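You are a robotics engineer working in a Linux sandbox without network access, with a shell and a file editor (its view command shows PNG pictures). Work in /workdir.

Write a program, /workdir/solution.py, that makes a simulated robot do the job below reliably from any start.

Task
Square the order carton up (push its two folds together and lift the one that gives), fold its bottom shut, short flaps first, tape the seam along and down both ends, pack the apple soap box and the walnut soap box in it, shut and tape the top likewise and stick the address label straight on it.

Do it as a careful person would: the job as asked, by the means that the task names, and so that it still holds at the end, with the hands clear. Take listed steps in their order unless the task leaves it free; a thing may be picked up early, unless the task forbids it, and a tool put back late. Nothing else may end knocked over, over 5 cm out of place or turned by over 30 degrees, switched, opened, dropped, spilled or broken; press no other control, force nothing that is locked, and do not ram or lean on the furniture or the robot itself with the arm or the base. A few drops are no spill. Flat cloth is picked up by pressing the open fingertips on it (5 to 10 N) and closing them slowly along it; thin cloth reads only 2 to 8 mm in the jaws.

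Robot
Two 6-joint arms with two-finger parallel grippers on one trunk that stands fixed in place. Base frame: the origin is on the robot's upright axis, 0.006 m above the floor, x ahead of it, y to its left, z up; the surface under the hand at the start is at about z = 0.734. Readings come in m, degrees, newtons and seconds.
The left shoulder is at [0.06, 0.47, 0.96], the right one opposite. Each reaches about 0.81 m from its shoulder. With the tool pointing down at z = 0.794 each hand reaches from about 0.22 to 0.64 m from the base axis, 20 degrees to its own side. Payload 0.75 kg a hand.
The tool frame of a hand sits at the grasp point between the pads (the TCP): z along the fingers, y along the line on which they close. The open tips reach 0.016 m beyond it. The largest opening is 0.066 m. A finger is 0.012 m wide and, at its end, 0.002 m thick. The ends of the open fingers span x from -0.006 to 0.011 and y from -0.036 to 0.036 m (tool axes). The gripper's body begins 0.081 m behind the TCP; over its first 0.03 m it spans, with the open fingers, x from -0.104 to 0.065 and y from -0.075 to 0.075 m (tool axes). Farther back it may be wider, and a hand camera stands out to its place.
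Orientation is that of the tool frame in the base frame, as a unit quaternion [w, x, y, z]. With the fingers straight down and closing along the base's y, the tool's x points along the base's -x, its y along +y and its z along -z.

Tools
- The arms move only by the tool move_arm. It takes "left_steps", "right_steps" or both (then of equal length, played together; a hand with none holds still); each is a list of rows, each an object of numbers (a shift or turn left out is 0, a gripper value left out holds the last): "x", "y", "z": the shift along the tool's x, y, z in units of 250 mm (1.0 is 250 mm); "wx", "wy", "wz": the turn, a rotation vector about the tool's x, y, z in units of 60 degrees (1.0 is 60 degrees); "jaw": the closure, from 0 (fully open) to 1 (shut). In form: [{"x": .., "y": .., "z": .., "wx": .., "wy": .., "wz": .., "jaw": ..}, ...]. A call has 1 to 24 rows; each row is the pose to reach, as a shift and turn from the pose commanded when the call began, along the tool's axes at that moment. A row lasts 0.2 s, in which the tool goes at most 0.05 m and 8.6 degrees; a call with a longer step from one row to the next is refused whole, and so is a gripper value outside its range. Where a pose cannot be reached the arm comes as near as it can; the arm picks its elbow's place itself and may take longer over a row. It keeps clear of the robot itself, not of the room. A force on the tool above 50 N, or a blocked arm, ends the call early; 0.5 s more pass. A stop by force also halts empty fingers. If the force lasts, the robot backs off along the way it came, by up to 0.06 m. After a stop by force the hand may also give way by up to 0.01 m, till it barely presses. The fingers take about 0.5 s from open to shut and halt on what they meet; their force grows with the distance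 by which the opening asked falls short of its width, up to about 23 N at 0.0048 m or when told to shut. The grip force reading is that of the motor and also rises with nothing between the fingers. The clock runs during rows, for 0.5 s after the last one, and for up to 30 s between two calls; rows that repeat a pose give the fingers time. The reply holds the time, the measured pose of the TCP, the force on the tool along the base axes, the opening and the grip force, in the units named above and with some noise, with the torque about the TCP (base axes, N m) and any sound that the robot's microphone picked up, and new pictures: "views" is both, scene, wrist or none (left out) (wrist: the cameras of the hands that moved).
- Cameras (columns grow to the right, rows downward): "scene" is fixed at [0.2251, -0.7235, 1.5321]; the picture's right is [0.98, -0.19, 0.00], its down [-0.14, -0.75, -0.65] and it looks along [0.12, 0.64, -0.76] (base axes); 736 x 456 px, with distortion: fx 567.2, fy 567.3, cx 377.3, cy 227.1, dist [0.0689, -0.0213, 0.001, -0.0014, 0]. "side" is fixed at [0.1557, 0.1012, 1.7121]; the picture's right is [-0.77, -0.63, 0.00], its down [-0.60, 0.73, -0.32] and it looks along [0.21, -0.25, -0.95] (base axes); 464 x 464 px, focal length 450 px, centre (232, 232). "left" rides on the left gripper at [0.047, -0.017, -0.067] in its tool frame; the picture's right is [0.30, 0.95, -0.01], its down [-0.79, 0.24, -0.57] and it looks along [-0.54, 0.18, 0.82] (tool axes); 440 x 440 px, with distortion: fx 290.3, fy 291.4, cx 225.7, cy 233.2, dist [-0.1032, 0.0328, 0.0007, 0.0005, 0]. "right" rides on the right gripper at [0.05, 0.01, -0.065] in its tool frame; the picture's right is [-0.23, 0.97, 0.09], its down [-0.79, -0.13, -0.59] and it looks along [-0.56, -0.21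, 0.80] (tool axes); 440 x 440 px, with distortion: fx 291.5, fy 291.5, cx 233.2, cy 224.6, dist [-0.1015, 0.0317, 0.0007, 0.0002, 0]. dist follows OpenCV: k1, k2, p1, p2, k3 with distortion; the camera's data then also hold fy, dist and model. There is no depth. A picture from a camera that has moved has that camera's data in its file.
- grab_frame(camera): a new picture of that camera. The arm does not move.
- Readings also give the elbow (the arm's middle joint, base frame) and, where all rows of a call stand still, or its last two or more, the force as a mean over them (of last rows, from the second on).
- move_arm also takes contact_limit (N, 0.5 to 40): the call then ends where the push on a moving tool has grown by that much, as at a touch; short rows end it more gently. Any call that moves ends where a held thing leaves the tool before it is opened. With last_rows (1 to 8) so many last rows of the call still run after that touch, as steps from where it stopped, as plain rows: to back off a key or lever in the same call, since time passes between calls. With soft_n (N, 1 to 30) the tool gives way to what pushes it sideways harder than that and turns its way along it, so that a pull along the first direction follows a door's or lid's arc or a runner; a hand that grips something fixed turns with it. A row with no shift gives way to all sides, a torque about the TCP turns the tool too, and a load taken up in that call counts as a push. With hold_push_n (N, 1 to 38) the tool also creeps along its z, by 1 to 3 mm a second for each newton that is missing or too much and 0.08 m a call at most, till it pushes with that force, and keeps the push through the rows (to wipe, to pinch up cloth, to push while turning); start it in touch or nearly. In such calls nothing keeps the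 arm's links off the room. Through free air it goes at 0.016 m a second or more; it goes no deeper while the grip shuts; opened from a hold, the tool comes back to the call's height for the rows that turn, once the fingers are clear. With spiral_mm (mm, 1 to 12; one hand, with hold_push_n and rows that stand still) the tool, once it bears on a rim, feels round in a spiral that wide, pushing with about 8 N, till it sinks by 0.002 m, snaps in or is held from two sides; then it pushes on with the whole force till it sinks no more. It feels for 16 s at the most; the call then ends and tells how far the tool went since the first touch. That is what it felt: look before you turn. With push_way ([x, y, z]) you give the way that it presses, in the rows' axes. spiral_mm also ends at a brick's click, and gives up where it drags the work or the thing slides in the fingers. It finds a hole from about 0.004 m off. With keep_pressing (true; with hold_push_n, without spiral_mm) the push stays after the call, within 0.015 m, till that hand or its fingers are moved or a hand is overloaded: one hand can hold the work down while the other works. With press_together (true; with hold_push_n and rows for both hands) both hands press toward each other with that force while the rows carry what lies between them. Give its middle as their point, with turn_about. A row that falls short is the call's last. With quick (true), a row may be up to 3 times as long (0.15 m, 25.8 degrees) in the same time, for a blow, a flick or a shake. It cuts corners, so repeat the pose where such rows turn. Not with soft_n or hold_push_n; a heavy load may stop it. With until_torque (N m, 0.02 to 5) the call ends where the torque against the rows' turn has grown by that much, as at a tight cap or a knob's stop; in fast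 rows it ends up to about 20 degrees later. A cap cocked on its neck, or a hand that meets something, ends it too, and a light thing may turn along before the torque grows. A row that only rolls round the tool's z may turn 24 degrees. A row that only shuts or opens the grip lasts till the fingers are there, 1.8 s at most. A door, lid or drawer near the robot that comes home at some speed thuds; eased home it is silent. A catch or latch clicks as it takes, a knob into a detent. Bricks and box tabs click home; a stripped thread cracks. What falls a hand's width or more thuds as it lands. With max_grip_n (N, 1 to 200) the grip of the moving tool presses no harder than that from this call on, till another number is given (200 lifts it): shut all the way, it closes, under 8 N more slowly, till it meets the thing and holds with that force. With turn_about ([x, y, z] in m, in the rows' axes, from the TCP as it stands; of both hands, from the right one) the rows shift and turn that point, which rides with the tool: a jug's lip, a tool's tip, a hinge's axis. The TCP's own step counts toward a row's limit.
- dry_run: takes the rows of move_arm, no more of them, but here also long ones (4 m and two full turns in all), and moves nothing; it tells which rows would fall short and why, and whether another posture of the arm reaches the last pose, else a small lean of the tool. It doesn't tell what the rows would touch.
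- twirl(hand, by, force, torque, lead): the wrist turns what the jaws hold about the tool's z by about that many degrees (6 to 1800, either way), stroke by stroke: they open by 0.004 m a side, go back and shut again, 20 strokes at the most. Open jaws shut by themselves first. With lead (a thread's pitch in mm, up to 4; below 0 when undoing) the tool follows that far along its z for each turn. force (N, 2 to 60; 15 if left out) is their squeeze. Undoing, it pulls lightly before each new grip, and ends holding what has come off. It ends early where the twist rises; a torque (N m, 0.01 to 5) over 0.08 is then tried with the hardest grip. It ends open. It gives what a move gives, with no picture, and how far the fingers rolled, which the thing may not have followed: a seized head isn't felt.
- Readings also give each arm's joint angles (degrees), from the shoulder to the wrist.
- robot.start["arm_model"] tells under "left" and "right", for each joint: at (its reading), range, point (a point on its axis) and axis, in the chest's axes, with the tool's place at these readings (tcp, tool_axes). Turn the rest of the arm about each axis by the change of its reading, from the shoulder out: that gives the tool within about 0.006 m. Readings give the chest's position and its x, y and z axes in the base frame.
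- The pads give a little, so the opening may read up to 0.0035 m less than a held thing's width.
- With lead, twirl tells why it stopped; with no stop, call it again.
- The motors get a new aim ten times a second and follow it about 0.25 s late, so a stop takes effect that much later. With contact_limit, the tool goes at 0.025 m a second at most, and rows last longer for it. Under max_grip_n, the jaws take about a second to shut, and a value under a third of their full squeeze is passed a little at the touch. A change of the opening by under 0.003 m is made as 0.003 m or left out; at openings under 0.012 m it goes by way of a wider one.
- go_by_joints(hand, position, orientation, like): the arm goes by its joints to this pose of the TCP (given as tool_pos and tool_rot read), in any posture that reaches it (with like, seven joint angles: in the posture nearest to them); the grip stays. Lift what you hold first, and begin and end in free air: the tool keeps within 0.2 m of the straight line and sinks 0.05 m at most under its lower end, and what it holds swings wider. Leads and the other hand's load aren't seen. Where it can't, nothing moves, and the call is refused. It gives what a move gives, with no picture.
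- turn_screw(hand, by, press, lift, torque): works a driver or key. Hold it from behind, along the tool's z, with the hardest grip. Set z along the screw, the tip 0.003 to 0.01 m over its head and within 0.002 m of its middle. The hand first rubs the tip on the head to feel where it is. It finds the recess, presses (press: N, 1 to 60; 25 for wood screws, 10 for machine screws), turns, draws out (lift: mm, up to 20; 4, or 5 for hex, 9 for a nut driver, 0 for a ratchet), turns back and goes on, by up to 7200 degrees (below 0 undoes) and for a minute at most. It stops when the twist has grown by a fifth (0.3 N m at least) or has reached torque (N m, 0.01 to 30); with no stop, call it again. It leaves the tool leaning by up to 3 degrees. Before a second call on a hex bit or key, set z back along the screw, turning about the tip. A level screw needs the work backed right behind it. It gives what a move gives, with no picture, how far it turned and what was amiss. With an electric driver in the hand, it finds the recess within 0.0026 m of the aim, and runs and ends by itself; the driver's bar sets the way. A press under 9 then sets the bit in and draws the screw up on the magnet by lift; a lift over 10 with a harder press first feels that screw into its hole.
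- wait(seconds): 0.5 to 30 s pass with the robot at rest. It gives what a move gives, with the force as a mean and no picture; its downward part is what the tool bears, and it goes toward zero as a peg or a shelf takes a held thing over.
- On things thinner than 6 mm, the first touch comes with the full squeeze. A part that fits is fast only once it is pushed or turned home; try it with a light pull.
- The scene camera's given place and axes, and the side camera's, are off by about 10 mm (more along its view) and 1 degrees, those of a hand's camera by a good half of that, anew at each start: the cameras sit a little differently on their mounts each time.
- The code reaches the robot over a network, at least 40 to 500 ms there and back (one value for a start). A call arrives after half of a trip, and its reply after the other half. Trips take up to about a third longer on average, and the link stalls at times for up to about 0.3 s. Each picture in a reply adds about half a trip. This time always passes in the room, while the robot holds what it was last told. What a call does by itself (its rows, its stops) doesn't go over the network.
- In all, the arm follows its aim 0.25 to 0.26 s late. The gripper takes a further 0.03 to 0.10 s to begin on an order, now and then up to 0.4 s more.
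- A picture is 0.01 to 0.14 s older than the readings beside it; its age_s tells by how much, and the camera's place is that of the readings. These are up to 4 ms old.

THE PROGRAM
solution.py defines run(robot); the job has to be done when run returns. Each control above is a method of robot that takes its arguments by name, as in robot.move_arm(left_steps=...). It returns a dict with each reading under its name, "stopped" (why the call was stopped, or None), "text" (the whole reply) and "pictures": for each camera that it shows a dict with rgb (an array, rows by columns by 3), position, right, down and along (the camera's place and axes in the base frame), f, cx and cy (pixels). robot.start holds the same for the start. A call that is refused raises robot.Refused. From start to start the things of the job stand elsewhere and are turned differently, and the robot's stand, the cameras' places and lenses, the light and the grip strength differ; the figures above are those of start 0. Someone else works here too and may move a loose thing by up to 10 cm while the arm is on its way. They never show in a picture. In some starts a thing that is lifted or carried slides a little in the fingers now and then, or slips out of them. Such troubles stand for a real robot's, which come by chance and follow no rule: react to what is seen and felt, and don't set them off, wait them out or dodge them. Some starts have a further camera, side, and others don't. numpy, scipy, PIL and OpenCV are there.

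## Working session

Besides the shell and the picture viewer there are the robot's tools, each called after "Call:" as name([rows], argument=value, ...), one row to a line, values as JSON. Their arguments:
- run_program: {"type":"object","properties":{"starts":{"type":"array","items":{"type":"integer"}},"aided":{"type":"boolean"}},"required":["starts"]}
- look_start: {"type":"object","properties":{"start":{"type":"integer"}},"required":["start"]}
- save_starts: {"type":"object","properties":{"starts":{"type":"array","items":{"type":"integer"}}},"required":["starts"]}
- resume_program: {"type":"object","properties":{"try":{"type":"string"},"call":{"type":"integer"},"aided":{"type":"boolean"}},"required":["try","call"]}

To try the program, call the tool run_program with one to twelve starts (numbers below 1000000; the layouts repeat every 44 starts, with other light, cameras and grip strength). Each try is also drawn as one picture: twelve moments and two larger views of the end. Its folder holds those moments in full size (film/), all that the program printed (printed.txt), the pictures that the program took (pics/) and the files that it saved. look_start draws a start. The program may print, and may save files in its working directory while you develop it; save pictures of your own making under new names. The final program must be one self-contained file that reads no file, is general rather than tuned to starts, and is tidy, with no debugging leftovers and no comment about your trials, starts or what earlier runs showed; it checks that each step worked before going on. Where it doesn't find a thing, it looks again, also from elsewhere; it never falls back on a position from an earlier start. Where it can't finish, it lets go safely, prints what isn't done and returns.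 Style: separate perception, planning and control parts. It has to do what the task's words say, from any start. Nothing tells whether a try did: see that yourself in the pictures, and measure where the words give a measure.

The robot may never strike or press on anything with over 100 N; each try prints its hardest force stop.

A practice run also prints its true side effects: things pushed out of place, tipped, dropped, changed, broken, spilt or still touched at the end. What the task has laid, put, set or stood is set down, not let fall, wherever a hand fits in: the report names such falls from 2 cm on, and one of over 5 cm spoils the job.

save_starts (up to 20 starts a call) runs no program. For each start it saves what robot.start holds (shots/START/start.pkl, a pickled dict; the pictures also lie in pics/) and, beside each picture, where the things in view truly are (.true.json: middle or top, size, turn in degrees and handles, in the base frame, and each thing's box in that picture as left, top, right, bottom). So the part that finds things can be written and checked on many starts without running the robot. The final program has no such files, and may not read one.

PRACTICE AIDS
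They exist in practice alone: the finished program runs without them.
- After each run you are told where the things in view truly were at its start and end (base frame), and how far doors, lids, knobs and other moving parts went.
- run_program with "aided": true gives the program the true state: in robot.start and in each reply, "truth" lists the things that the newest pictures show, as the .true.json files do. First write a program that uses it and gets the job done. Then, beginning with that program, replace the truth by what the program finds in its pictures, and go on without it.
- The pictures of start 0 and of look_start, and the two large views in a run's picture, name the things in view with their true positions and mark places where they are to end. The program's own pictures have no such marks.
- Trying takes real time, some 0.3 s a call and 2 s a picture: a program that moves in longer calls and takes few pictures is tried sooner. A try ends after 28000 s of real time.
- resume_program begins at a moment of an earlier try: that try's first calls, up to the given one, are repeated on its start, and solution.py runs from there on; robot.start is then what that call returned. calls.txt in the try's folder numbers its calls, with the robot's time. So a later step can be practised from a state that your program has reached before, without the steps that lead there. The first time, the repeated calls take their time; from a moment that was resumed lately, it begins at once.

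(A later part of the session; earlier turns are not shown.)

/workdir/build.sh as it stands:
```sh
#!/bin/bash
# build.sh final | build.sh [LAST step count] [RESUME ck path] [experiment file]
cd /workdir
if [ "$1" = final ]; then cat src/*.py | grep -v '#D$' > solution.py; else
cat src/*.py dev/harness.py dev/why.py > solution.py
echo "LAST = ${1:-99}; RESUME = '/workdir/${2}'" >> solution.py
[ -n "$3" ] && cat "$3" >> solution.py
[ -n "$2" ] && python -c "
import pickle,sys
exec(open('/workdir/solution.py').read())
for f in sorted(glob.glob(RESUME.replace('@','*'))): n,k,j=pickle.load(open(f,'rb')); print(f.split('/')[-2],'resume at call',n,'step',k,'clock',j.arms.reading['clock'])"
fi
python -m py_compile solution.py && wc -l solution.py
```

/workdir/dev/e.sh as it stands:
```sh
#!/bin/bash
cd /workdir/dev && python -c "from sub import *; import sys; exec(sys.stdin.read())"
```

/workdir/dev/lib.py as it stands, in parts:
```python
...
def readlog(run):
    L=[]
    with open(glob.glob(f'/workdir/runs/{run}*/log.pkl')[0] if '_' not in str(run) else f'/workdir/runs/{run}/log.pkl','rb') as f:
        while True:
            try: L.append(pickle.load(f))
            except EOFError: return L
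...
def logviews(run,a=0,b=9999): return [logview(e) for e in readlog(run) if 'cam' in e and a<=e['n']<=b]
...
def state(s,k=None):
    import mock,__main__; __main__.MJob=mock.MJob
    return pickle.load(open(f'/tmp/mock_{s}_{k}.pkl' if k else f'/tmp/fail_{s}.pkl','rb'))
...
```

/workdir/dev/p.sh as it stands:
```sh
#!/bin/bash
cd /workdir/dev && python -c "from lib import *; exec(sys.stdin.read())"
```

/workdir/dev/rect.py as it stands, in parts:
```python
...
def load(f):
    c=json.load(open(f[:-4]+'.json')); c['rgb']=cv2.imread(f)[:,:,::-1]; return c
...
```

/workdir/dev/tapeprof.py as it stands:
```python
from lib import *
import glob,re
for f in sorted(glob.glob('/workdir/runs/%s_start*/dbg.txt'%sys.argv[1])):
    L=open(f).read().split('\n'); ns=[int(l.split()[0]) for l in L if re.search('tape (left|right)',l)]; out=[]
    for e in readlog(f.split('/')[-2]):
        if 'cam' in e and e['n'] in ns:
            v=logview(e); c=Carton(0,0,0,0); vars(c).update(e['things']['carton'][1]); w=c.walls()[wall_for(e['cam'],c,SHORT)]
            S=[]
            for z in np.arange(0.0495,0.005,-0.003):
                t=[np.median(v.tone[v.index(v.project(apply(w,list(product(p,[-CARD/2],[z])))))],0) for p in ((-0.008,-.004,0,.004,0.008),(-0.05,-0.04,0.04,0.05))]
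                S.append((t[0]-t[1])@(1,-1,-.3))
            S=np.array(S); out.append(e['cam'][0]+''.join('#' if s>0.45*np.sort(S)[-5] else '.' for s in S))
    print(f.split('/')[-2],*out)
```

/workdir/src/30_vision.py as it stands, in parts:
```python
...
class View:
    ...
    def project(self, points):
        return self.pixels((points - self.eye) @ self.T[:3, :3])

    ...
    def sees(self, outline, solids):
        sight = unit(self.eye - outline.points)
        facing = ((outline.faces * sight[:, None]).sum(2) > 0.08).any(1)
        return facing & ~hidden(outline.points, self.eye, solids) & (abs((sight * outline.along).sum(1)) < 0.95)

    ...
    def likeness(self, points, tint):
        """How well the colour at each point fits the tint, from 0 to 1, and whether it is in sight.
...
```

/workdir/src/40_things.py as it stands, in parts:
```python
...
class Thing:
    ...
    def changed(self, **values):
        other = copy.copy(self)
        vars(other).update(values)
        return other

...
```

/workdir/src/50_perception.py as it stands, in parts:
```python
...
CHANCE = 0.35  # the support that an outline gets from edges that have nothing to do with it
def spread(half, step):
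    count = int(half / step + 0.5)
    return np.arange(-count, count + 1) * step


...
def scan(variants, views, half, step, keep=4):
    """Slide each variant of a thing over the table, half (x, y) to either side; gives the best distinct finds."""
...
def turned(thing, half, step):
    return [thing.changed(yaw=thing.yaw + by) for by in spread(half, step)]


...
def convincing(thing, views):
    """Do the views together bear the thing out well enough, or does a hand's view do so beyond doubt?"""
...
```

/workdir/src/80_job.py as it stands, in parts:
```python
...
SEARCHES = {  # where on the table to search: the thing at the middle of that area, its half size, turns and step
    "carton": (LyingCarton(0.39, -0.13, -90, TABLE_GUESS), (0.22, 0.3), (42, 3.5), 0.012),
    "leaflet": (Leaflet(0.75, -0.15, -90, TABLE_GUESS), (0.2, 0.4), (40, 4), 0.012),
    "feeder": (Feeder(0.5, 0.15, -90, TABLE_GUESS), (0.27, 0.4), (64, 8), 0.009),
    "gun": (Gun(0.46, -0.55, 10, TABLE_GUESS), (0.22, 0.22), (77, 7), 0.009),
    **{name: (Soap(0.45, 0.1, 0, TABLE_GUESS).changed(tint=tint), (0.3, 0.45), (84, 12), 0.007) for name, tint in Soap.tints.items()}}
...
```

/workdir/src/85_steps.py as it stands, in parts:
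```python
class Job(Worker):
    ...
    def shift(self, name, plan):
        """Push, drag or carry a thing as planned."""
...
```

View /workdir/pics/m.png

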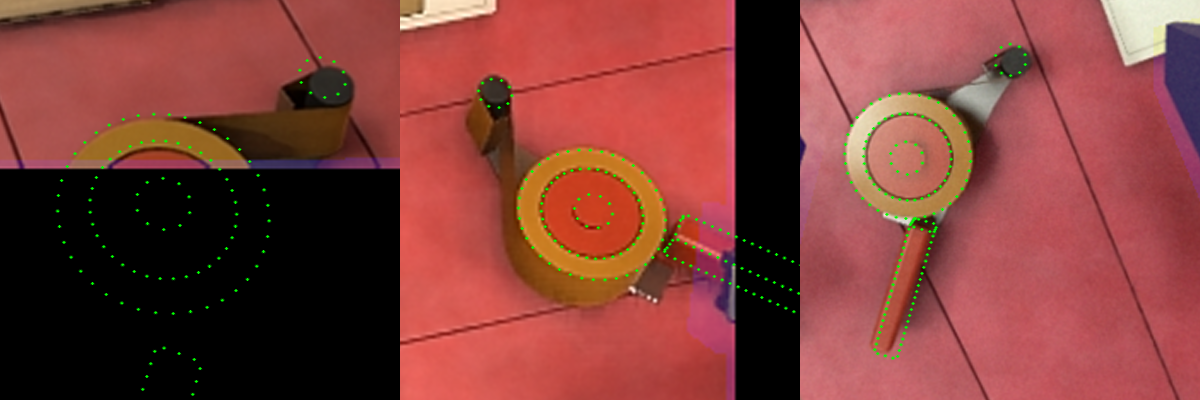

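```bash
cd /workdir && cp src/50_perception.py /tmp/old50.py && dev/e.sh <<'EOF'
cut(50,'def scan(','        for _ in range(keep):','''def scan(variants, views, half, step, keep=4):
    """Slide each variant of a thing over the table, half (x, y) to either side; gives the best distinct finds."""
    everywhere = np.stack(np.meshgrid(spread(half[0], step), spread(half[1], step), [0.0]), -1).reshape(-1, 1, 3)

    def edges(view, shown, shifts, count):
        """How much better than by chance the view bears out about so many points of an outline, for each shift."""
        shown = shown[::len(shown.points) // count + 1]
        points = (shown.points + shifts).astype(np.float32)
        at = view.project(points)
        normals = (view.project(points + 1e-3 * shown.along) - at)[..., ::-1] * [-1, 1]
        support, clear = view.support(at, normals, 1.5 + step * view.focal[0] / np.linalg.norm(view.eye - variants[0].place))
        return (support - CHANCE * clear).sum(1) / max(len(shown.points), 1)

    finds = []
    for thing in variants:
        outline, solids, patches = thing.outline(), thing.solids(), thing.patches()
        sights, colour = [(view, outline[view.sees(outline, solids)]) for view in views], 0
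        for view in views:
            alike, clear = view.likeness(patches[::len(patches) // 40 + 1] + everywhere, thing.tint)
            colour = colour + 0.6 * (alike - CHANCE * clear).mean(1)
        likely = np.argsort(-colour - sum(edges(*sight, everywhere, 24) for sight in sights if len(everywhere) > 300))[:300]
        shifts = everywhere[likely]
        score = colour[likely] + sum(edges(*sight, shifts, 130) for sight in sights)
''')
EOF
sed -n 52,66p src/50_perception.py; cat > dev/scantest.py <<'EOF'
from lib import *
import lib
from multiprocessing import Pool
G=dict(vars(lib)); exec(open('/tmp/old50.py').read(),G)
def one(r):
    L=open(r+'/dbg.txt').read().split('\n'); n=[int(l.split()[0]) for l in L if 'see leaflet' in l]
    if not n or not os.path.exists(r+'/ck_1.pkl'): return ''
    V=logviews(r.split('/')[-1],n[0]-16,n[0]); V=V[max(i for i,v in enumerate(V) if v.name=='scene'):]
    T=pickle.load(open(r+'/ck_1.pkl','rb'))[2].things; o=[]; dt=[0,0]
    for name,(thing,half,turns,step) in SEARCHES.items():
        if name not in T: continue
        for k,loc in enumerate((G['locate'],locate)):
            t0=time.time(); W=V[:1] if name=='carton' else V
            f=loc(turned(thing.changed(table=T['carton'].table),*turns),W,half,step,5); dt[k]+=time.time()-t0
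            if np.linalg.norm((f.place-T[name].place)[:2])>.012 or not convincing(f,W): o.append(('old ','new ')[k]+name+' %d'%(np.linalg.norm(f.place-T[name].place)*1e3)+'!'*int(convincing(f,W)))
    return '%s %.0f/%.0f %s;'%(r.split('start')[-1],*dt,','.join(o))
if __name__=='__main__':
    for s in Pool(2).imap(one,sorted(sum((glob.glob('/workdir/runs/%s_start*'%p) for p in sys.argv[1:]),[]))): print(s,end=' ',flush=True)
EOF
cd dev; timeout 570 python scantest.py 117 110 107 104
```

```text
        sights, colour = [(view, outline[view.sees(outline, solids)]) for view in views], 0
        for view in views:
            alike, clear = view.likeness(patches[::len(patches) // 40 + 1] + everywhere, thing.tint)
            colour = colour + 0.6 * (alike - CHANCE * clear).mean(1)
        likely = np.argsort(-colour - sum(edges(*sight, everywhere, 24) for sight in sights if len(everywhere) > 300))[:300]
        shifts = everywhere[likely]
        score = colour[likely] + sum(edges(*sight, shifts, 130) for sight in sights)
        for _ in range(keep):
            shift = shifts[score.argmax(), 0]
            finds.append((score.max(), thing.moved(shift)))
            score[np.linalg.norm(shifts[:, 0] - shift, axis=1) < 1.5 * step] = -9
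    best = []
    for _, thing in sorted(finds, key=lambda find: -find[0]):
        if len(best) < keep and all(apart(thing, other) > 1.3 * step for other in best):
            best.append(thing)
108 7/13 ; 111 7/13 ; 112 7/13 old carton 9,new carton 9; 113 7/13 ; 114 7/13 ; 115 6/13 ; 117 6/12 ; 118 6/13 ; 116 6/12 ; 119 6/13 ; 121 7/13 ; 122 7/13 ; 123 6/12 old leaflet 4,new leaflet 4; 124 6/12 ; 125 6/12 ; 126 6/12 ; 127 6/12 ; 132 6/13 ; 133 6/12 ; 144 7/13 ; 158 6/12 ; 161 7/13 ; 163 6/12 ; 164 6/12 ; 170 6/11 ; 171 6/11 ; 104 6/11 ; 109 6/12 ; 119 6/11 ; 4023 6/11 ; 84 6/11 ; 85 6/11 ; 86 6/11 old gun 93; 87 6/11 ; 
```

```bash
cd /workdir; ./build.sh
```

```text
2904 solution.py
```

Call:
run_program(starts=[1100,1101,1102,1103,1105,1106,1107,1108,1109], aided=true)

```text
start 1100: the program ran to its end; ended at 1414 s after 795 calls; force stops 0; side effects: none; picture: runs/118_start1100/film.png
truly, at the start (base frame, m): order carton middle [0.43, -0.149, 0.736], turned -97.0 degrees; apple soap box middle [0.237, 0.041, 0.749], turned -90.0 degrees; order carton inside top [0.386, -0.144, 0.813], turned -97.0 degrees; walnut soap box middle [0.324, 0.032, 0.749], turned -99.0 degrees; address label middle [0.444, 0.044, 0.81], turned -103.0 degrees; label feeder middle [0.47, 0.039, 0.772], turned -103.0 degrees; order carton back wall middle [0.413, -0.298, 0.745], turned to 178.0 degrees (shut 90.0, open 0.0); order carton back bottom flap middle [0.325, -0.288, 0.745], turned to 0.0 degrees (shut 90.0, open 0.0); order carton right wall middle [0.409, -0.333, 0.739], turned to 2.0 degrees (shut 90.0, open 0.0); order carton right bottom flap middle [0.324, -0.324, 0.739], turned to -0.0 degrees (shut 90.0, open 0.0); order carton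 left bottom flap middle [0.349, -0.105, 0.743], turned to 0.0 degrees (shut 90.0, open 0.0); order carton back top flap middle [0.501, -0.308, 0.745], turned to 0.0 degrees (shut 90.0, open 0.0); order carton front bottom flap middle [0.342, -0.139, 0.736], turned to 0.0 degrees (shut 90.0, open 0.0); order carton left wall middle [0.434, -0.115, 0.743], turned to 2.0 degrees (shut 90.0, open 0.0); order carton right top flap middle [0.493, -0.343, 0.739], turned to -0.0 degrees (shut 90.0, open 0.0); order carton front top flap middle [0.518, -0.16, 0.736], turned to 0.0 degrees (shut 90.0, open 0.0)
truly, at the end (base frame, m): order carton middle [0.442, -0.07, 0.787], turned -41.0 degrees; address label middle [0.393, -0.126, 0.839], turned -130.0 degrees; red tape gun middle [0.315, -0.58, 0.763], turned -54.0 degrees; order carton back wall middle [0.347, -0.191, 0.787], turned to 92.6 degrees (shut 90.0, open 0.0); order carton back top flap middle [0.371, -0.162, 0.837], turned to 90.4 degrees (shut 90.0, open 0.0)
truly, parts that move: order carton back wall turns from 90 (shut) to 0 (open) degrees: 178 at the start, 45 to 178 on the way, 92.6 at the end; order carton back bottom flap turns from 90 (shut) to 0 (open) degrees: 0 at the start, 0 to 90.4 on the way, 90 at the end; order carton right wall turns from 90 (shut) to 0 (open) degrees: 2 at the start, 2 to 135 on the way, 87.4 at the end; order carton right bottom flap turns from 90 (shut) to 0 (open) degrees: -0 at the start, -0 to 156.4 on the way, 89.7 at the end; order carton left bottom flap turns from 90 (shut) to 0 (open) degrees: 0 at the start, 0 to 155.4 on the way, 89.9 at the end; order carton back top flap turns from 90 (shut) to 0 (open) degrees: 0 at the start, -2.4 to 90.4 on the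 way, 90.4 at the end; order carton front bottom flap turns from 90 (shut) to 0 (open) degrees: 0 at the start, 0 to 90.4 on the way, 90 at the end; order carton left wall turns from 90 (shut) to 0 (open) degrees: 2 at the start, 2 to 135 on the way, 87.4 at the end
clock 1414 calls 795 cpu 221 MB 315

start 1101: the program ran to its end; ended at 1258 s after 672 calls; force stops 0; side effects: none; picture: runs/118_start1101/film.png
truly, at the start (base frame, m): order carton middle [0.388, -0.271, 0.732], turned -81.0 degrees; apple soap box middle [0.37, -0.017, 0.745], turned 113.0 degrees; order carton inside top [0.344, -0.278, 0.809], turned -81.0 degrees; walnut soap box middle [0.532, 0.147, 0.745], turned -14.0 degrees; address label middle [0.585, -0.018, 0.805], turned -75.0 degrees; order carton back wall middle [0.411, -0.419, 0.741], turned to 178.0 degrees (shut 90.0, open 0.0); order carton left wall middle [0.383, -0.237, 0.739], turned to 2.0 degrees (shut 90.0, open 0.0); order carton front top flap middle [0.476, -0.258, 0.732], turned to 0.0 degrees (shut 90.0, open 0.0); order carton back top flap middle [0.499, -0.406, 0.741], turned to 0.0 degrees (shut 90.0, open 0.0); order carton left top flap middle [0.467, -0.224, 0.739], turned to 0.0 degrees (shut 90.0, open 0.0); order carton front bottom flap middle [0.301, -0.285, 0.732], turned to 0.0 degrees (shut 90.0, open 0.0); order carton back bottom flap middle [0.323, -0.433, 0.741], turned to 0.0 degrees (shut 90.0, open 0.0); order carton left bottom flap middle [0.299, -0.249, 0.739], turned to 0.0 degrees (shut 90.0, open 0.0); label feeder middle [0.61, -0.011, 0.768], turned -75.0 degrees; red tape gun middle [0.517, -0.638, 0.759], turned 29.0 degrees
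truly, at the end (base frame, m): order carton middle [0.442, -0.067, 0.783], turned -40.0 degrees; address label middle [0.388, -0.123, 0.835], turned -132.0 degrees; red tape gun middle [0.538, -0.648, 0.759], turned 32.0 degrees; order carton back wall middle [0.344, -0.186, 0.783], turned to 90.8 degrees (shut 90.0, open 0.0); order carton back top flap middle [0.369, -0.157, 0.833], turned to 90.8 degrees (shut 90.0, open 0.0)
truly, parts that move: order carton back wall turns from 90 (shut) to 0 (open) degrees: 178 at the start, 45.2 to 178 on the way, 90.8 at the end; order carton left wall turns from 90 (shut) to 0 (open) degrees: 2 at the start, 2 to 134.8 on the way, 89.2 at the end; order carton front top flap turns from 90 (shut) to 0 (open) degrees: 0 at the start, 0 to 90.8 on the way, 90.7 at the end; order carton back top flap turns from 90 (shut) to 0 (open) degrees: 0 at the start, 0 to 91 on the way, 90.8 at the end; order carton left top flap turns from 90 (shut) to 0 (open) degrees: 0 at the start, 0 to 155.5 on the way, 96.9 at the end; order carton front bottom flap turns from 90 (shut) to 0 (open) degrees: 0 at the start, 0 to 90.9 on the way, 90.2 at the end; order carton back bottom flap turns from 90 (shut) to 0 (open) degrees: 0 at the start, 0 to 90.7 on the way, 90.2 at the end; order carton left bottom flap turns from 90 (shut) to 0 (open) degrees: 0 at the start, 0 to 156.1 on the way, 89.9 at the end
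clock 1258 calls 672 cpu 111 MB 319

start 1102: the program ran to its end; ended at 1228 s after 718 calls; force stops 0; side effects: none; picture: runs/118_start1102/film.png
truly, at the start (base frame, m): order carton middle [0.387, -0.109, 0.741], turned -83.0 degrees; apple soap box middle [0.309, 0.267, 0.754], turned -171.0 degrees; order carton inside top [0.343, -0.114, 0.817], turned -83.0 degrees; walnut soap box middle [0.249, 0.131, 0.754], turned 173.0 degrees; address label middle [0.539, 0.149, 0.814], turned -124.0 degrees; order carton left bottom flap middle [0.298, -0.085, 0.747], turned to 0.0 degrees (shut 90.0, open 0.0); order carton front bottom flap middle [0.299, -0.12, 0.741], turned to 0.0 degrees (shut 90.0, open 0.0); order carton left wall middle [0.383, -0.074, 0.747], turned to 2.0 degrees (shut 90.0, open 0.0); order carton back bottom flap middle [0.318, -0.269, 0.75], turned to 0.0 degrees (shut 90.0, open 0.0); order carton left top flap middle [0.467, -0.063, 0.747], turned to 0.0 degrees (shut 90.0, open 0.0); label feeder middle [0.56, 0.135, 0.776], turned -124.0 degrees; order carton front top flap middle [0.475, -0.097, 0.741], turned to 0.0 degrees (shut 90.0, open 0.0); order carton back wall middle [0.406, -0.257, 0.75], turned to 178.0 degrees (shut 90.0, open 0.0); order carton back top flap middle [0.494, -0.246, 0.75], turned to 0.0 degrees (shut 90.0, open 0.0)
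truly, at the end (base frame, m): order carton middle [0.458, -0.046, 0.791], turned -41.0 degrees; address label middle [0.405, -0.104, 0.844], turned -131.0 degrees; red tape gun middle [0.412, -0.476, 0.768], turned -31.0 degrees
truly, parts that move: order carton left bottom flap turns from 90 (shut) to 0 (open) degrees: 0 at the start, 0 to 156.3 on the way, 89.9 at the end; order carton front bottom flap turns from 90 (shut) to 0 (open) degrees: 0 at the start, 0 to 90.4 on the way, 90 at the end; order carton left wall turns from 90 (shut) to 0 (open) degrees: 2 at the start, 2 to 135 on the way, 87.5 at the end; order carton back bottom flap turns from 90 (shut) to 0 (open) degrees: 0 at the start, 0 to 90.4 on the way, 90 at the end; order carton left top flap turns from 90 (shut) to 0 (open) degrees: 0 at the start, 0 to 155.9 on the way, 92.6 at the end; order carton front top flap turns from 90 (shut) to 0 (open) degrees: 0 at the start, -0.9 to 90.4 on the way, 90.3 at the end; order carton back wall turns from 90 (shut) to 0 (open) degrees: 178 at the start, 45 to 178 on the way, 92.5 at the end; order carton back top flap turns from 90 (shut) to 0 (open) degrees: 0 at the start, -1 to 90.5 on the way, 90.4 at the end
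clock 1228 calls 718 cpu 129 MB 306

start 1103: the program ran to its end; ended at 1242 s after 696 calls; force stops 0; side effects: none; picture: runs/118_start1103/film.png
truly, at the start (base frame, m): order carton middle [0.403, -0.085, 0.739], turned -82.0 degrees; apple soap box middle [0.367, 0.352, 0.752], turned -157.0 degrees; order carton inside top [0.359, -0.091, 0.816], turned -82.0 degrees; walnut soap box middle [0.364, 0.217, 0.752], turned 119.0 degrees; address label middle [0.533, 0.139, 0.813], turned -75.0 degrees; order carton left wall middle [0.398, -0.05, 0.746], turned to 2.0 degrees (shut 90.0, open 0.0); order carton front bottom flap middle [0.316, -0.098, 0.739], turned to 0.0 degrees (shut 90.0, open 0.0); order carton left bottom flap middle [0.314, -0.062, 0.746], turned to 0.0 degrees (shut 90.0, open 0.0); order carton back wall middle [0.425, -0.233, 0.748], turned to 178.0 degrees (shut 90.0, open 0.0); order carton front top flap middle [0.491, -0.072, 0.739], turned to 0.0 degrees (shut 90.0, open 0.0); order carton left top flap middle [0.482, -0.038, 0.746], turned to 0.0 degrees (shut 90.0, open 0.0); order carton back bottom flap middle [0.337, -0.246, 0.748], turned to 0.0 degrees (shut 90.0, open 0.0); label feeder middle [0.558, 0.146, 0.775], turned -75.0 degrees; order carton back top flap middle [0.513, -0.22, 0.748], turned to 0.0 degrees (shut 90.0, open 0.0); red tape gun middle [0.504, -0.495, 0.766], turned 11.0 degrees
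truly, at the end (base frame, m): order carton middle [0.462, -0.043, 0.79], turned -40.0 degrees; address label middle [0.412, -0.099, 0.842], turned -130.0 degrees; red tape gun middle [0.515, -0.504, 0.766], turned 9.0 degrees
truly, parts that move: order carton left wall turns from 90 (shut) to 0 (open) degrees: 2 at the start, 2 to 135 on the way, 88.2 at the end; order carton front bottom flap turns from 90 (shut) to 0 (open) degrees: 0 at the start, 0 to 90.4 on the way, 90.1 at the end; order carton left bottom flap turns from 90 (shut) to 0 (open) degrees: 0 at the start, 0 to 156.2 on the way, 89.8 at the end; order carton back wall turns from 90 (shut) to 0 (open) degrees: 178 at the start, 45 to 178 on the way, 91.8 at the end; order carton front top flap turns from 90 (shut) to 0 (open) degrees: 0 at the start, 0 to 90.4 on the way, 90.4 at the end; order carton left top flap turns from 90 (shut) to 0 (open) degrees: 0 at the start, 0 to 155.6 on the way, 92.5 at the end; order carton back bottom flap turns from 90 (shut) to 0 (open) degrees: 0 at the start, 0 to 90.4 on the way, 90.1 at the end; order carton back top flap turns from 90 (shut) to 0 (open) degrees: 0 at the start, -1.2 to 90.5 on the way, 90.3 at the end
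step 10 Trouble('stopped in row 7 (right hand): the held thing left the tool; the commanded pose is now the 
clock 1242 calls 696 cpu 125 MB 313

start 1105: the program ran to its end; ended at 1446 s after 754 calls; force stops 0; side effects: none; picture: runs/118_start1105/film.png
truly, at the start (base frame, m): order carton middle [0.353, -0.108, 0.736], turned -81.0 degrees; apple soap box middle [0.256, 0.023, 0.749], turned -175.0 degrees; order carton inside top [0.309, -0.114, 0.812], turned -81.0 degrees; walnut soap box middle [0.271, 0.278, 0.749], turned -24.0 degrees; address label middle [0.446, 0.16, 0.809], turned -87.0 degrees; label feeder middle [0.472, 0.161, 0.771], turned -87.0 degrees; order carton left bottom flap middle [0.264, -0.086, 0.742], turned to 0.0 degrees (shut 90.0, open 0.0); order carton front bottom flap middle [0.266, -0.121, 0.736], turned to 0.0 degrees (shut 90.0, open 0.0); order carton left wall middle [0.348, -0.073, 0.742], turned to 2.0 degrees (shut 90.0, open 0.0); order carton left top flap middle [0.432, -0.06, 0.742], turned to 0.0 degrees (shut 90.0, open 0.0); order carton back bottom flap middle [0.288, -0.269, 0.745], turned to 0.0 degrees (shut 90.0, open 0.0); order carton front top flap middle [0.441, -0.094, 0.736], turned to 0.0 degrees (shut 90.0, open 0.0); order carton back wall middle [0.376, -0.256, 0.745], turned to 178.0 degrees (shut 90.0, open 0.0); order carton right bottom flap middle [0.298, -0.303, 0.738], turned to -0.0 degrees (shut 90.0, open 0.0); order carton right wall middle [0.382, -0.291, 0.738], turned to 2.0 degrees (shut 90.0, open 0.0); order carton back top flap middle [0.464, -0.242, 0.745], turned to 0.0 degrees (shut 90.0, open 0.0)
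truly, at the end (base frame, m): order carton middle [0.458, -0.044, 0.786], turned -40.0 degrees; address label middle [0.41, -0.099, 0.839], turned -129.0 degrees; red tape gun middle [0.386, -0.479, 0.763], turned 54.0 degrees
truly, parts that move: order carton left bottom flap turns from 90 (shut) to 0 (open) degrees: 0 at the start, 0 to 155.8 on the way, 89.9 at the end; order carton front bottom flap turns from 90 (shut) to 0 (open) degrees: 0 at the start, 0 to 90.5 on the way, 90.1 at the end; order carton left wall turns from 90 (shut) to 0 (open) degrees: 2 at the start, 2 to 135 on the way, 87.5 at the end; order carton left top flap turns from 90 (shut) to 0 (open) degrees: 0 at the start, 0 to 155.9 on the way, 93 at the end; order carton back bottom flap turns from 90 (shut) to 0 (open) degrees: 0 at the start, 0 to 90.4 on the way, 90 at the end; order carton front top flap turns from 90 (shut) to 0 (open) degrees: 0 at the start, -2.7 to 90.4 on the way, 90.4 at the end; order carton back wall turns from 90 (shut) to 0 (open) degrees: 178 at the start, 45 to 178 on the way, 92.5 at the end; order carton right bottom flap turns from 90 (shut) to 0 (open) degrees: -0 at the start, -0 to 156.2 on the way, 89.8 at the end
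step 5 Trouble('stopped in row 17 (right hand): the held thing left the tool; the commanded pose is now the
clock 1446 calls 754 cpu 138 MB 309

start 1106: the program ran to its end; ended at 1480 s after 737 calls; force stops 0; side effects: none; picture: runs/118_start1106/film.png
truly, at the start (base frame, m): order carton middle [0.386, -0.133, 0.744], turned -97.0 degrees; apple soap box middle [0.368, 0.043, 0.757], turned -89.0 degrees; order carton inside top [0.342, -0.127, 0.82], turned -97.0 degrees; walnut soap box middle [0.308, 0.154, 0.757], turned 71.0 degrees; address label middle [0.511, 0.099, 0.817], turned -94.0 degrees; label feeder middle [0.537, 0.097, 0.779], turned -94.0 degrees; order carton front bottom flap middle [0.298, -0.122, 0.744], turned to 0.0 degrees (shut 90.0, open 0.0); order carton left bottom flap middle [0.306, -0.087, 0.75], turned to 0.0 degrees (shut 90.0, open 0.0); order carton back bottom flap middle [0.278, -0.27, 0.753], turned to 0.0 degrees (shut 90.0, open 0.0); order carton left wall middle [0.391, -0.098, 0.75], turned to 2.0 degrees (shut 90.0, open 0.0); order carton back wall middle [0.366, -0.282, 0.753], turned to 178.0 degrees (shut 90.0, open 0.0); order carton right bottom flap middle [0.278, -0.306, 0.746], turned to -0.0 degrees (shut 90.0, open 0.0); order carton right wall middle [0.362, -0.317, 0.746], turned to 2.0 degrees (shut 90.0, open 0.0); order carton left top flap middle [0.475, -0.109, 0.75], turned to 0.0 degrees (shut 90.0, open 0.0); order carton front top flap middle [0.474, -0.145, 0.744], turned to 0.0 degrees (shut 90.0, open 0.0); order carton back top flap middle [0.455, -0.293, 0.753], turned to 0.0 degrees (shut 90.0, open 0.0)
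truly, at the end (base frame, m): order carton middle [0.466, -0.043, 0.794], turned -42.0 degrees; address label middle [0.412, -0.096, 0.847], turned -133.0 degrees; red tape gun middle [0.377, -0.529, 0.771], turned 59.0 degrees
truly, parts that move: order carton front bottom flap turns from 90 (shut) to 0 (open) degrees: 0 at the start, 0 to 90.4 on the way, 90.1 at the end; order carton left bottom flap turns from 90 (shut) to 0 (open) degrees: 0 at the start, 0 to 155.1 on the way, 89.9 at the end; order carton back bottom flap turns from 90 (shut) to 0 (open) degrees: 0 at the start, 0 to 90.5 on the way, 90.1 at the end; order carton left wall turns from 90 (shut) to 0 (open) degrees: 2 at the start, 2 to 135 on the way, 87.4 at the end; order carton back wall turns from 90 (shut) to 0 (open) degrees: 178 at the start, 45 to 178 on the way, 92.6 at the end; order carton right bottom flap turns from 90 (shut) to 0 (open) degrees: -0 at the start, -0 to 156.5 on the way, 89.8 at the end; order carton right wall turns from 90 (shut) to 0 (open) degrees: 2 at the start, 2 to 135 on the way, 87.4 at the end; order carton left top flap turns from 90 (shut) to 0 (open) degrees: 0 at the start, 0 to 155.6 on the way, 92.7 at the end
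clock 1480 calls 737 cpu 178 MB 322

start 1107: the program ran to its end; ended at 1291 s after 719 calls; force stops 0; side effects: none; picture: runs/118_start1107/film.png
truly, at the start (base frame, m): order carton middle [0.35, -0.126, 0.75], turned -96.0 degrees; apple soap box middle [0.344, 0.073, 0.763], turned 140.0 degrees; order carton inside top [0.306, -0.121, 0.826], turned -96.0 degrees; walnut soap box middle [0.335, 0.181, 0.763], turned 104.0 degrees; address label middle [0.511, 0.066, 0.823], turned -55.0 degrees; order carton left wall middle [0.354, -0.091, 0.756], turned to 2.0 degrees (shut 90.0, open 0.0); order carton left bottom flap middle [0.269, -0.082, 0.756], turned to 0.0 degrees (shut 90.0, open 0.0); order carton front bottom flap middle [0.262, -0.116, 0.75], turned to 0.0 degrees (shut 90.0, open 0.0); order carton left top flap middle [0.438, -0.1, 0.756], turned to 0.0 degrees (shut 90.0, open 0.0); order carton front top flap middle [0.438, -0.135, 0.75], turned to 0.0 degrees (shut 90.0, open 0.0); order carton back wall middle [0.334, -0.275, 0.759], turned to 178.0 degrees (shut 90.0, open 0.0); order carton back bottom flap middle [0.246, -0.265, 0.759], turned to 0.0 degrees (shut 90.0, open 0.0); order carton back top flap middle [0.422, -0.284, 0.759], turned to 0.0 degrees (shut 90.0, open 0.0); order carton right wall middle [0.33, -0.31, 0.752], turned to 2.0 degrees (shut 90.0, open 0.0); order carton right bottom flap middle [0.246, -0.3, 0.752], turned to -0.0 degrees (shut 90.0, open 0.0); order carton right top flap middle [0.415, -0.319, 0.752], turned to -0.0 degrees (shut 90.0, open 0.0)
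truly, at the end (base frame, m): order carton middle [0.421, -0.066, 0.8], turned -39.0 degrees; address label middle [0.37, -0.127, 0.853], turned -132.0 degrees; red tape gun middle [0.523, -0.547, 0.777], turned 17.0 degrees; order carton back wall middle [0.328, -0.189, 0.8], turned to 92.5 degrees (shut 90.0, open 0.0); order carton back top flap middle [0.352, -0.159, 0.851], turned to 90.4 degrees (shut 90.0, open 0.0)
truly, parts that move: order carton left wall turns from 90 (shut) to 0 (open) degrees: 2 at the start, 2 to 135 on the way, 87.5 at the end; order carton left bottom flap turns from 90 (shut) to 0 (open) degrees: 0 at the start, 0 to 155.2 on the way, 89.9 at the end; order carton front bottom flap turns from 90 (shut) to 0 (open) degrees: 0 at the start, -1.5 to 90.4 on the way, 90.2 at the end; order carton left top flap turns from 90 (shut) to 0 (open) degrees: 0 at the start, 0 to 155.5 on the way, 92.6 at the end; order carton front top flap turns from 90 (shut) to 0 (open) degrees: 0 at the start, -2.4 to 90.4 on the way, 90.4 at the end; order carton back wall turns from 90 (shut) to 0 (open) degrees: 178 at the start, 45 to 178 on the way, 92.5 at the end; order carton back bottom flap turns from 90 (shut) to 0 (open) degrees: 0 at the start, -1.5 to 90.4 on the way, 90.1 at the end; order carton back top flap turns from 90 (shut) to 0 (open) degrees: 0 at the start, -1.3 to 90.5 on the way, 90.4 at the end
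clock 1291 calls 719 cpu 131 MB 325

start 1108: the program ran to its end; ended at 1493 s after 671 calls; force stops 0; side effects: none; picture: runs/118_start1108/film.png
truly, at the start (base frame, m): apple soap box middle [0.316, 0.341, 0.756], turned 160.0 degrees; order carton inside top [0.433, -0.064, 0.819], turned -113.0 degrees; walnut soap box middle [0.444, 0.149, 0.756], turned 106.0 degrees; address label middle [0.638, 0.167, 0.816], turned -87.0 degrees; order carton back bottom flap middle [0.332, -0.184, 0.752], turned to 0.0 degrees (shut 90.0, open 0.0); order carton front bottom flap middle [0.392, -0.046, 0.743], turned to 0.0 degrees (shut 90.0, open 0.0); order carton left bottom flap middle [0.409, -0.016, 0.749], turned to 0.0 degrees (shut 90.0, open 0.0); order carton right bottom flap middle [0.322, -0.218, 0.745], turned to -0.0 degrees (shut 90.0, open 0.0); order carton back wall middle [0.414, -0.219, 0.752], turned to 178.0 degrees (shut 90.0, open 0.0); order carton left wall middle [0.487, -0.049, 0.749], turned to 2.0 degrees (shut 90.0, open 0.0); order carton right wall middle [0.4, -0.251, 0.745], turned to 2.0 degrees (shut 90.0, open 0.0); order carton back top flap middle [0.496, -0.254, 0.752], turned to 0.0 degrees (shut 90.0, open 0.0); order carton front top flap middle [0.555, -0.117, 0.743], turned to 0.0 degrees (shut 90.0, open 0.0); order carton left top flap middle [0.565, -0.083, 0.749], turned to 0.0 degrees (shut 90.0, open 0.0); order carton right top flap middle [0.478, -0.285, 0.745], turned to -0.0 degrees (shut 90.0, open 0.0); label feeder middle [0.664, 0.168, 0.778], turned -87.0 degrees
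truly, at the end (base frame, m): order carton middle [0.461, -0.045, 0.793], turned -39.0 degrees; address label middle [0.411, -0.105, 0.846], turned -128.0 degrees
truly, parts that move: order carton back bottom flap turns from 90 (shut) to 0 (open) degrees: 0 at the start, 0 to 90.6 on the way, 90 at the end; order carton front bottom flap turns from 90 (shut) to 0 (open) degrees: 0 at the start, 0 to 90.4 on the way, 90.1 at the end; order carton left bottom flap turns from 90 (shut) to 0 (open) degrees: 0 at the start, 0 to 155.5 on the way, 89.8 at the end; order carton right bottom flap turns from 90 (shut) to 0 (open) degrees: -0 at the start, -0 to 156.3 on the way, 89.7 at the end; order carton back wall turns from 90 (shut) to 0 (open) degrees: 178 at the start, 45 to 178 on the way, 92.5 at the end; order carton left wall turns from 90 (shut) to 0 (open) degrees: 2 at the start, 2 to 135 on the way, 87.5 at the end; order carton right wall turns from 90 (shut) to 0 (open) degrees: 2 at the start, 2 to 135 on the way, 87.5 at the end; order carton back top flap turns from 90 (shut) to 0 (open) degrees: 0 at the start, -0.4 to 90.5 on the way, 90.4 at the end
clock 1493 calls 671 cpu 120 MB 322

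start 1109: the program ran to its end; ended at 1328 s after 701 calls; force stops 0; side effects: none; picture: runs/118_start1109/film.png
truly, at the start (base frame, m): order carton middle [0.3, -0.119, 0.746], turned -89.0 degrees; apple soap box middle [0.318, 0.194, 0.759], turned -1.0 degrees; order carton inside top [0.255, -0.119, 0.822], turned -89.0 degrees; walnut soap box middle [0.387, 0.096, 0.759], turned -13.0 degrees; address label middle [0.518, 0.086, 0.819], turned -118.0 degrees; order carton left wall middle [0.299, -0.083, 0.752], turned to 2.0 degrees (shut 90.0, open 0.0); order carton left top flap middle [0.384, -0.082, 0.752], turned to 0.0 degrees (shut 90.0, open 0.0); order carton front top flap middle [0.388, -0.117, 0.746], turned to 0.0 degrees (shut 90.0, open 0.0); order carton left bottom flap middle [0.214, -0.085, 0.752], turned to 0.0 degrees (shut 90.0, open 0.0); order carton front bottom flap middle [0.211, -0.12, 0.746], turned to 0.0 degrees (shut 90.0, open 0.0); order carton back wall middle [0.302, -0.268, 0.755], turned to 178.0 degrees (shut 90.0, open 0.0); order carton back top flap middle [0.391, -0.267, 0.755], turned to 0.0 degrees (shut 90.0, open 0.0); order carton back bottom flap middle [0.213, -0.27, 0.755], turned to 0.0 degrees (shut 90.0, open 0.0); label feeder middle [0.541, 0.073, 0.781], turned -118.0 degrees
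truly, at the end (base frame, m): order carton middle [0.448, -0.051, 0.796], turned -36.0 degrees; address label middle [0.399, -0.113, 0.849], turned -127.0 degrees; red tape gun middle [0.474, -0.569, 0.773], turned 21.0 degrees; order carton back wall middle [0.362, -0.178, 0.796], turned to 92.3 degrees (shut 90.0, open 0.0)
truly, parts that move: order carton left wall turns from 90 (shut) to 0 (open) degrees: 2 at the start, 2 to 135 on the way, 87.7 at the end; order carton left top flap turns from 90 (shut) to 0 (open) degrees: 0 at the start, 0 to 155.3 on the way, 92.5 at the end; order carton front top flap turns from 90 (shut) to 0 (open) degrees: 0 at the start, -1.4 to 90.4 on the way, 90.3 at the end; order carton left bottom flap turns from 90 (shut) to 0 (open) degrees: 0 at the start, 0 to 155.6 on the way, 89.8 at the end; order carton front bottom flap turns from 90 (shut) to 0 (open) degrees: 0 at the start, 0 to 90.4 on the way, 90.1 at the end; order carton back wall turns from 90 (shut) to 0 (open) degrees: 178 at the start, 45 to 178 on the way, 92.3 at the end; order carton back top flap turns from 90 (shut) to 0 (open) degrees: 0 at the start, 0 to 90.4 on the way, 90.3 at the end; order carton back bottom flap turns from 90 (shut) to 0 (open) degrees: 0 at the start, 0 to 90.5 on the way, 90.1 at the end
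clock 1328 calls 701 cpu 124 MB 318
```

```bash
cd /workdir; (cd dev; python tapeprof.py 118); for f in runs/118_start*/dbg.txt; do echo $(echo $f | cut -d/ -f2) $(grep -B1 "roller [4]" $f | grep -v '^--' | sed 's/^[0-9]* [0-9]*s *//; s/rip,\? \?/r/g; s/snap,\? \?/s/g; s/roller//; s/behind//; s/pull 1.2//; s/!//') "| wider" $(grep -o "wider .*" $f | cut -c7-) "| harder" $(grep -c harder $f) "| packed" $(grep -o "packed [0-9.]*" $f | cut -c8-) "| tapechecks" $(grep -c "  tape [lr]" $f); done
```

```text
118_start1100 l############### r############### l############### r###############
118_start1101 l############### r############### l############### r###############
118_start1102 l############### r############### l############### r###############
118_start1103 l############### r############### l############### r###############
118_start1105 l############### r############### l############### r###############
118_start1106 l############### r############### l############### r###############
118_start1107 l############### r############### l############### r###############
118_start1108 l############### r############### l############### r###############
118_start1109 l############### r############### l############### r###############
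118_start1100 rr 4 [124. -51. 3.] 0.003 rrsr 4 [124. -43. 4.] 0.003 | wider 0.001 | harder 0 | packed 135.5 131.8 | tapechecks 4
118_start1101 rr 4 [122. -51. 3.] 0.003 rrsr 4 [123. -42. 2.] 0.004 | wider -0.003 | harder 0 | packed 145.1 121.44 | tapechecks 4
118_start1102 rr 4 [131. -52. 6.] 0.002 rr 4 [130. -43. 4.] 0.003 | wider 0.0 | harder 0 | packed 121.0 115.3 | tapechecks 4
118_start1103 rr 4 [129. -50. 2.] 0.004 rr 4 [129. -41. 6.] 0.005 4 [129. -42. 5.] 0.004 pull 1.726 | wider 0.001 | harder 0 | packed 126.6 72.9 | tapechecks 4
118_start1105 rr 4 [127. -52. 3.] 0.002 rrsr 4 [128. -44. 5.] 0.002 | wider -0.0 | harder 0 | packed 123.06 113.8 | tapechecks 4
118_start1106 rr 4 [124. -53. 4.] 0.001 rrsr 4 [126. -44. 4.] 0.002 | wider 0.001 | harder 0 | packed 120.0 115.3 | tapechecks 4
118_start1107 rr 4 [122. -52. 3.] 0.002 rrsr 4 [125. -43. 6.] 0.003 | wider -0.002 | harder 0 | packed 128.4 110.3 | tapechecks 4
118_start1108 rr 4 [124. -51. 7.] 0.003 rrsr 4 [126. -43. 5.] 0.003 | wider 0.003 | harder 0 | packed 122.75 96.2 | tapechecks 4
118_start1109 rr 4 [125. -47. 4.] 0.007 4 [124. -50. 3.] 0.004 pull 1.89 rr 4 [131. -44. 6.] 0.002 | wider 0.0 | harder 0 | packed 127.56 89.6 | tapechecks 4
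```

```bash
cd /workdir && dev/p.sh <<'EOF'
for f in sorted(glob.glob('/workdir/runs/*_start*/dbg.txt')):
    r=f.split('/')[-2]
    if int(r[:3])<89: continue
    L=open(f).read().split('\n'); ns=[int(l.split()[0]) for l in L if 'TROUBLE' in l and 'left the tool' in l]
    if not ns: continue
    E=readlog(r)
    for n in ns:
        l=[l for l in L if l.startswith('%d '%n) and 'TROUBLE' in l][0]; h='left' if '(left' in l else 'right'
        C=[e for e in E if 'call' in e]; i=[k for k,e in enumerate(C) if e['n']==n][0]
        k=i-1
        while C[k]['read'][h+'_gripper_force']>4: k-=1
        after=[(t['name'][:8],t['centre'],t.get('tilt')) for e in E if 'cam' in e and n<e['n']<n+3 for t in e['truth'] or [] if ('gun' if h=='right' else 'soap') in t['name']]
        print(r,re.findall(r"'(\w+)'",l)[-6:-2],'held %.1fs'%(C[i]['read']['clock']-C[k+1]['read']['clock']),C[i]['read'][h+'_tool_pos'],after[:1 if h=='right' else 2])
EOF
```

```text
089_start48 ['pack', 'take', 'play'] held 2.5s [0.3697, 0.283, 0.8094] [('apple so', [0.367, 0.309, 0.756], 0), ('walnut s', [0.487, 0.309, 0.756], 0)]
089_start48 ['pack', 'take', 'play'] held 2.7s [0.3687, 0.2813, 0.8203] [('apple so', [0.368, 0.306, 0.756], 0), ('walnut s', [0.487, 0.309, 0.756], 0)]
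090_start49 ['pack', 'take', 'play'] held 3.3s [0.3438, 0.3182, 0.8116] [('apple so', [0.388, -0.062, 0.755], 6), ('walnut s', [0.327, 0.312, 0.749], 0)]
090_start56 ['shut', 'take', 'play'] held 3.0s [0.4022, -0.6807, 0.8211] [('red tape', [0.438, -0.678, 0.759], 0)]
094_start76 ['tape', 'approach', 'go', 'travel'] held 0.0s [0.433, -0.5429, 0.8714] [('red tape', [0.422, -0.582, 0.766], 0)]
099_start101 ['reach', 'approach', 'go', 'travel'] held 5.2s [0.4494, 0.2642, 0.9232] [('apple so', [0.402, -0.039, 0.765], 6), ('walnut s', [0.424, 0.304, 0.758], 0)]
099_start102 ['reach', 'approach', 'go', 'travel'] held 7.3s [0.3946, 0.2668, 0.9169] [('apple so', [0.383, 0.304, 0.749], 0), ('walnut s', [0.468, 0.317, 0.749], 0)]
100_start105 ['pack', 'take', 'play'] held 2.9s [0.5821, 0.379, 0.8209] [('apple so', [0.562, 0.39, 0.752], 0), ('walnut s', [0.406, 0.311, 0.752], 0)]
107_start116 ['shut', 'take', 'play'] held 2.1s [0.5811, -0.5684, 0.8217] [('red tape', [0.592, -0.536, 0.774], 0)]
107_start116 ['shut', 'take', 'play'] held 2.1s [0.5824, -0.5684, 0.8205] [('red tape', [0.592, -0.538, 0.774], 0)]
110_start161 ['put_back', 'approach', 'go', 'travel'] held 108.8s [0.5427, -0.5113, 0.8289] [('red tape', [0.579, -0.577, 0.773], 0)]
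110_start163 ['put_back', 'approach', 'go', 'travel'] held 100.8s [0.5474, -0.5112, 0.9156] [('red tape', [0.637, -0.55, 0.767], 0)]
117_start87 ['tape', 'approach', 'go', 'travel'] held 7.3s [0.5945, -0.5168, 0.9598] [('red tape', [0.724, -0.475, 0.772], 0)]
117_start87 ['pack', 'take', 'play'] held 2.8s [0.4488, 0.3752, 0.8217] [('apple so', [0.404, -0.037, 0.765], 7), ('walnut s', [0.439, 0.389, 0.758], 0)]
118_start1103 ['shut', 'take', 'play'] held 2.3s [0.4757, -0.5107, 0.8131] [('red tape', [0.512, -0.502, 0.766], 0)]
118_start1105 ['put_back', 'approach', 'go', 'travel'] held 113.7s [0.4867, -0.5145, 0.9688] [('red tape', [0.602, -0.561, 0.763], 0)]
```

```bash
cd /workdir && dev/e.sh <<'EOF'
sub(66,'''The roller would catch on the edges, and then leap, were it not led round them at a distance.
''','''The roller is led round the edges at a distance, so as not to catch on them, and is pressed on again
    close behind them, since a long free span of tape snaps.
''')
EOF
./build.sh final && diff dev/final_111.py solution.py; awk 'length>140' solution.py | wc -l; grep -n "#D\|\bD(\|open(\|pickle\|truth" solution.py; head -30 solution.py; md5sum solution.py
```

```text
2733 solution.py
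572c572,573
<     corner, below, flap0, flap1, flap2, flap3, taped = 90.0, 0.0, 0.0, 0.0, 0.0, 0.0, False
---
>     corner, below, flap0, flap1, flap2, flap3 = 90.0, 0.0, 0.0, 0.0, 0.0, 0.0
>     strips = 0  # of tape, on the upper flaps
610c611
<         bend = np.where((level == 1) & (rim[:, 2] == 1) & self.taped, 0, 90.0)
---
>         bend = np.where((level == 1) & (rim[:, 2] == 1) & (self.strips > 0), 0, 90.0)
762a764,773
> 
>     def edges(view, shown, shifts, count):
>         """How much better than by chance the view bears out about so many points of an outline, for each shift."""
>         shown = shown[::len(shown.points) // count + 1]
>         points = (shown.points + shifts).astype(np.float32)
>         at = view.project(points)
>         normals = (view.project(points + 1e-3 * shown.along) - at)[..., ::-1] * [-1, 1]
>         support, clear = view.support(at, normals, 1.5 + step * view.focal[0] / np.linalg.norm(view.eye - variants[0].place))
>         return (support - CHANCE * clear).sum(1) / max(len(shown.points), 1)
> 
766c777
<         colour = 0
---
>         sights, colour = [(view, outline[view.sees(outline, solids)]) for view in views], 0
769,779c780,783
<             colour = colour + (alike - CHANCE * clear).mean(1)
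<         likely = np.argsort(-colour)[:400]
<         shifts, score = everywhere[likely], 0.6 * colour[likely]
<         for view in views:
<             shown = outline[view.sees(outline, solids)]
<             shown = shown[::len(shown.points) // 130 + 1]
<             points = (shown.points + shifts).astype(np.float32)
<             at = view.project(points)
<             normals = (view.project(points + 1e-3 * shown.along) - at)[..., ::-1] * [-1, 1]
<             support, clear = view.support(at, normals, 1.5 + step * view.focal[0] / np.linalg.norm(view.eye - thing.place))
<             score += (support - CHANCE * clear).sum(1) / max(len(shown.points), 1)
---
>             colour = colour + 0.6 * (alike - CHANCE * clear).mean(1)
>         likely = np.argsort(-colour - sum(edges(*sight, everywhere, 24) for sight in sights if len(everywhere) > 300))[:300]
>         shifts = everywhere[likely]
>         score = colour[likely] + sum(edges(*sight, shifts, 130) for sight in sights)
827c831
<     if thing.taped or thing.below:
---
>     if thing.strips or thing.below:
832,833c836,837
<     found = locate(variants, views, (half, half), step, 3, corner=5, **{f"flap{k}": 4 for k in range(4) if not thing.taped})
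<     if flaps_known or thing.taped or isinstance(thing, LyingCarton) or convincing(found, views) and not wide:
---
>     found = locate(variants, views, (half, half), step, 3, corner=5, **{f"flap{k}": 4 for k in range(4) if not thing.strips})
>     if flaps_known or thing.strips or isinstance(thing, LyingCarton) or convincing(found, views) and not wide:
1461a1466
> CARRYING = dict(LIFTING, turn=[0], height=[0])
1580c1585,1586
<     presses it on. The roller would catch on the edges, and then leap, were it not led round them at a distance.
---
>     presses it on. The roller is led round the edges at a distance, so as not to catch on them, and is pressed on again
>     close behind them, since a long free span of tape snaps.
1600,1601c1606,1607
<     motion.to(**key(0.005 - end, -0.007, 90, first), rows=3).to(**key(0.018 - end, -0.005, 90, first), rows=4).then()
<     motion.to(**key(0.02 - end, 0, 90, first), rows=2).to(**key(0.022 - end, 0, 90, first, firm), rows=5)
---
>     motion.to(**key(0.005 - end, -0.007, 90, first), rows=3).to(**key(0.014 - end, -0.005, 90, first), rows=4).then()
>     motion.to(**key(0.015 - end, 0, 90, first), rows=2).to(**key(0.016 - end, 0, 90, first, firm), rows=5)
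1606,1608c1612,1614
<     motion.to(**key(end + 0.014, -0.006, 0, last), rows=5).to(**key(end + 0.014, 0.014, 0, last), rows=5).then()
<     motion.to(**key(end + 0.012, 0.015, 0, last)).to(**key(end, 0.016, 0, last, 0.5), rows=4)
<     motion.to(**key(end, 0.024, 0, last, firm), rows=6).to(**key(end, depth, 0, last, firm), step=0.006).then()
---
>     motion.to(**key(end + 0.014, -0.006, 0, last), rows=5).to(**key(end + 0.014, 0.008, 0, last), rows=5).then()
>     motion.to(**key(end + 0.012, 0.008, 0, last)).to(**key(end, 0.008, 0, last, 0.5), rows=4)
>     motion.to(**key(end, 0.009, 0, last, firm), rows=6).to(**key(end, depth, 0, last, firm), step=0.006).then()
1637c1643,1644
<     motion.load[hand], motion.around = PACKING_LOAD.grown(-0.01), carton.solids().grown(-0.002)
---
>     motion.load[hand] = PACKING_LOAD.grown(-0.01)
>     motion.around = carton.folded(angle=0).solids().grown(-0.002)  # flaps that lean in a little give way
2463a2471,2473
>             if carton.flaps[list(SHORT)].min() < 45:  # there is no room for the hands above the ends
>                 self.turn_carton(station, carton, CARRYING)
>                 continue
2573c2583,2584
<             if "snap" in self.arms.heard and phase in (2, 3) or "rip" not in self.arms.heard:
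---
>             at_first, snapped, _ = self.arms.heard.partition("snap")
>             if "rip" not in at_first or snapped and phase in (2, 3):
2595c2606
<         self.things["carton"] = carton.folded().changed(taped=True)
---
>         self.things["carton"] = carton.folded().changed(strips=carton.strips + 1)
2608a2620,2624
>     def is_taped(self):
>         """Where the pictures leave a doubt, it takes a second strip that is heard to run off in one piece."""
>         strips = self.things["carton"].strips
>         return strips > 1 or strips and all(map(self.sees_tape, HANDS))
> 
2610c2626
<         if not self.things["carton"].taped:
---
>         while not self.is_taped():
2620,2622d2635
<         if not all(map(self.sees_tape, HANDS)):
<             self.things["carton"] = self.things["carton"].changed(taped=False)
<             raise Trouble("the tape doesn't run down both ends")
0
1830:    def in_the_open(soap):
import copy
import re
from contextlib import suppress
from functools import lru_cache, partial
from itertools import islice, product
from types import SimpleNamespace

import cv2
import numpy as np
from scipy import ndimage
from scipy.optimize import least_squares
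from scipy.sparse.csgraph import shortest_path
from scipy.spatial.transform import Rotation

# ======================================================================================
# Geometry
# ======================================================================================

X, Y, UP = np.eye(3)


class Trouble(Exception):
    """A step could not be planned, or did not come out as it should."""


def unit(v):
    v = np.asarray(v, float)
    return v / np.linalg.norm(v, axis=-1, keepdims=True)


ade80b4a264ef193d45322f810be2e7c  solution.py
```

```bash
cd /workdir && cp solution.py dev/final_119.py
```

```text
(no output)
```

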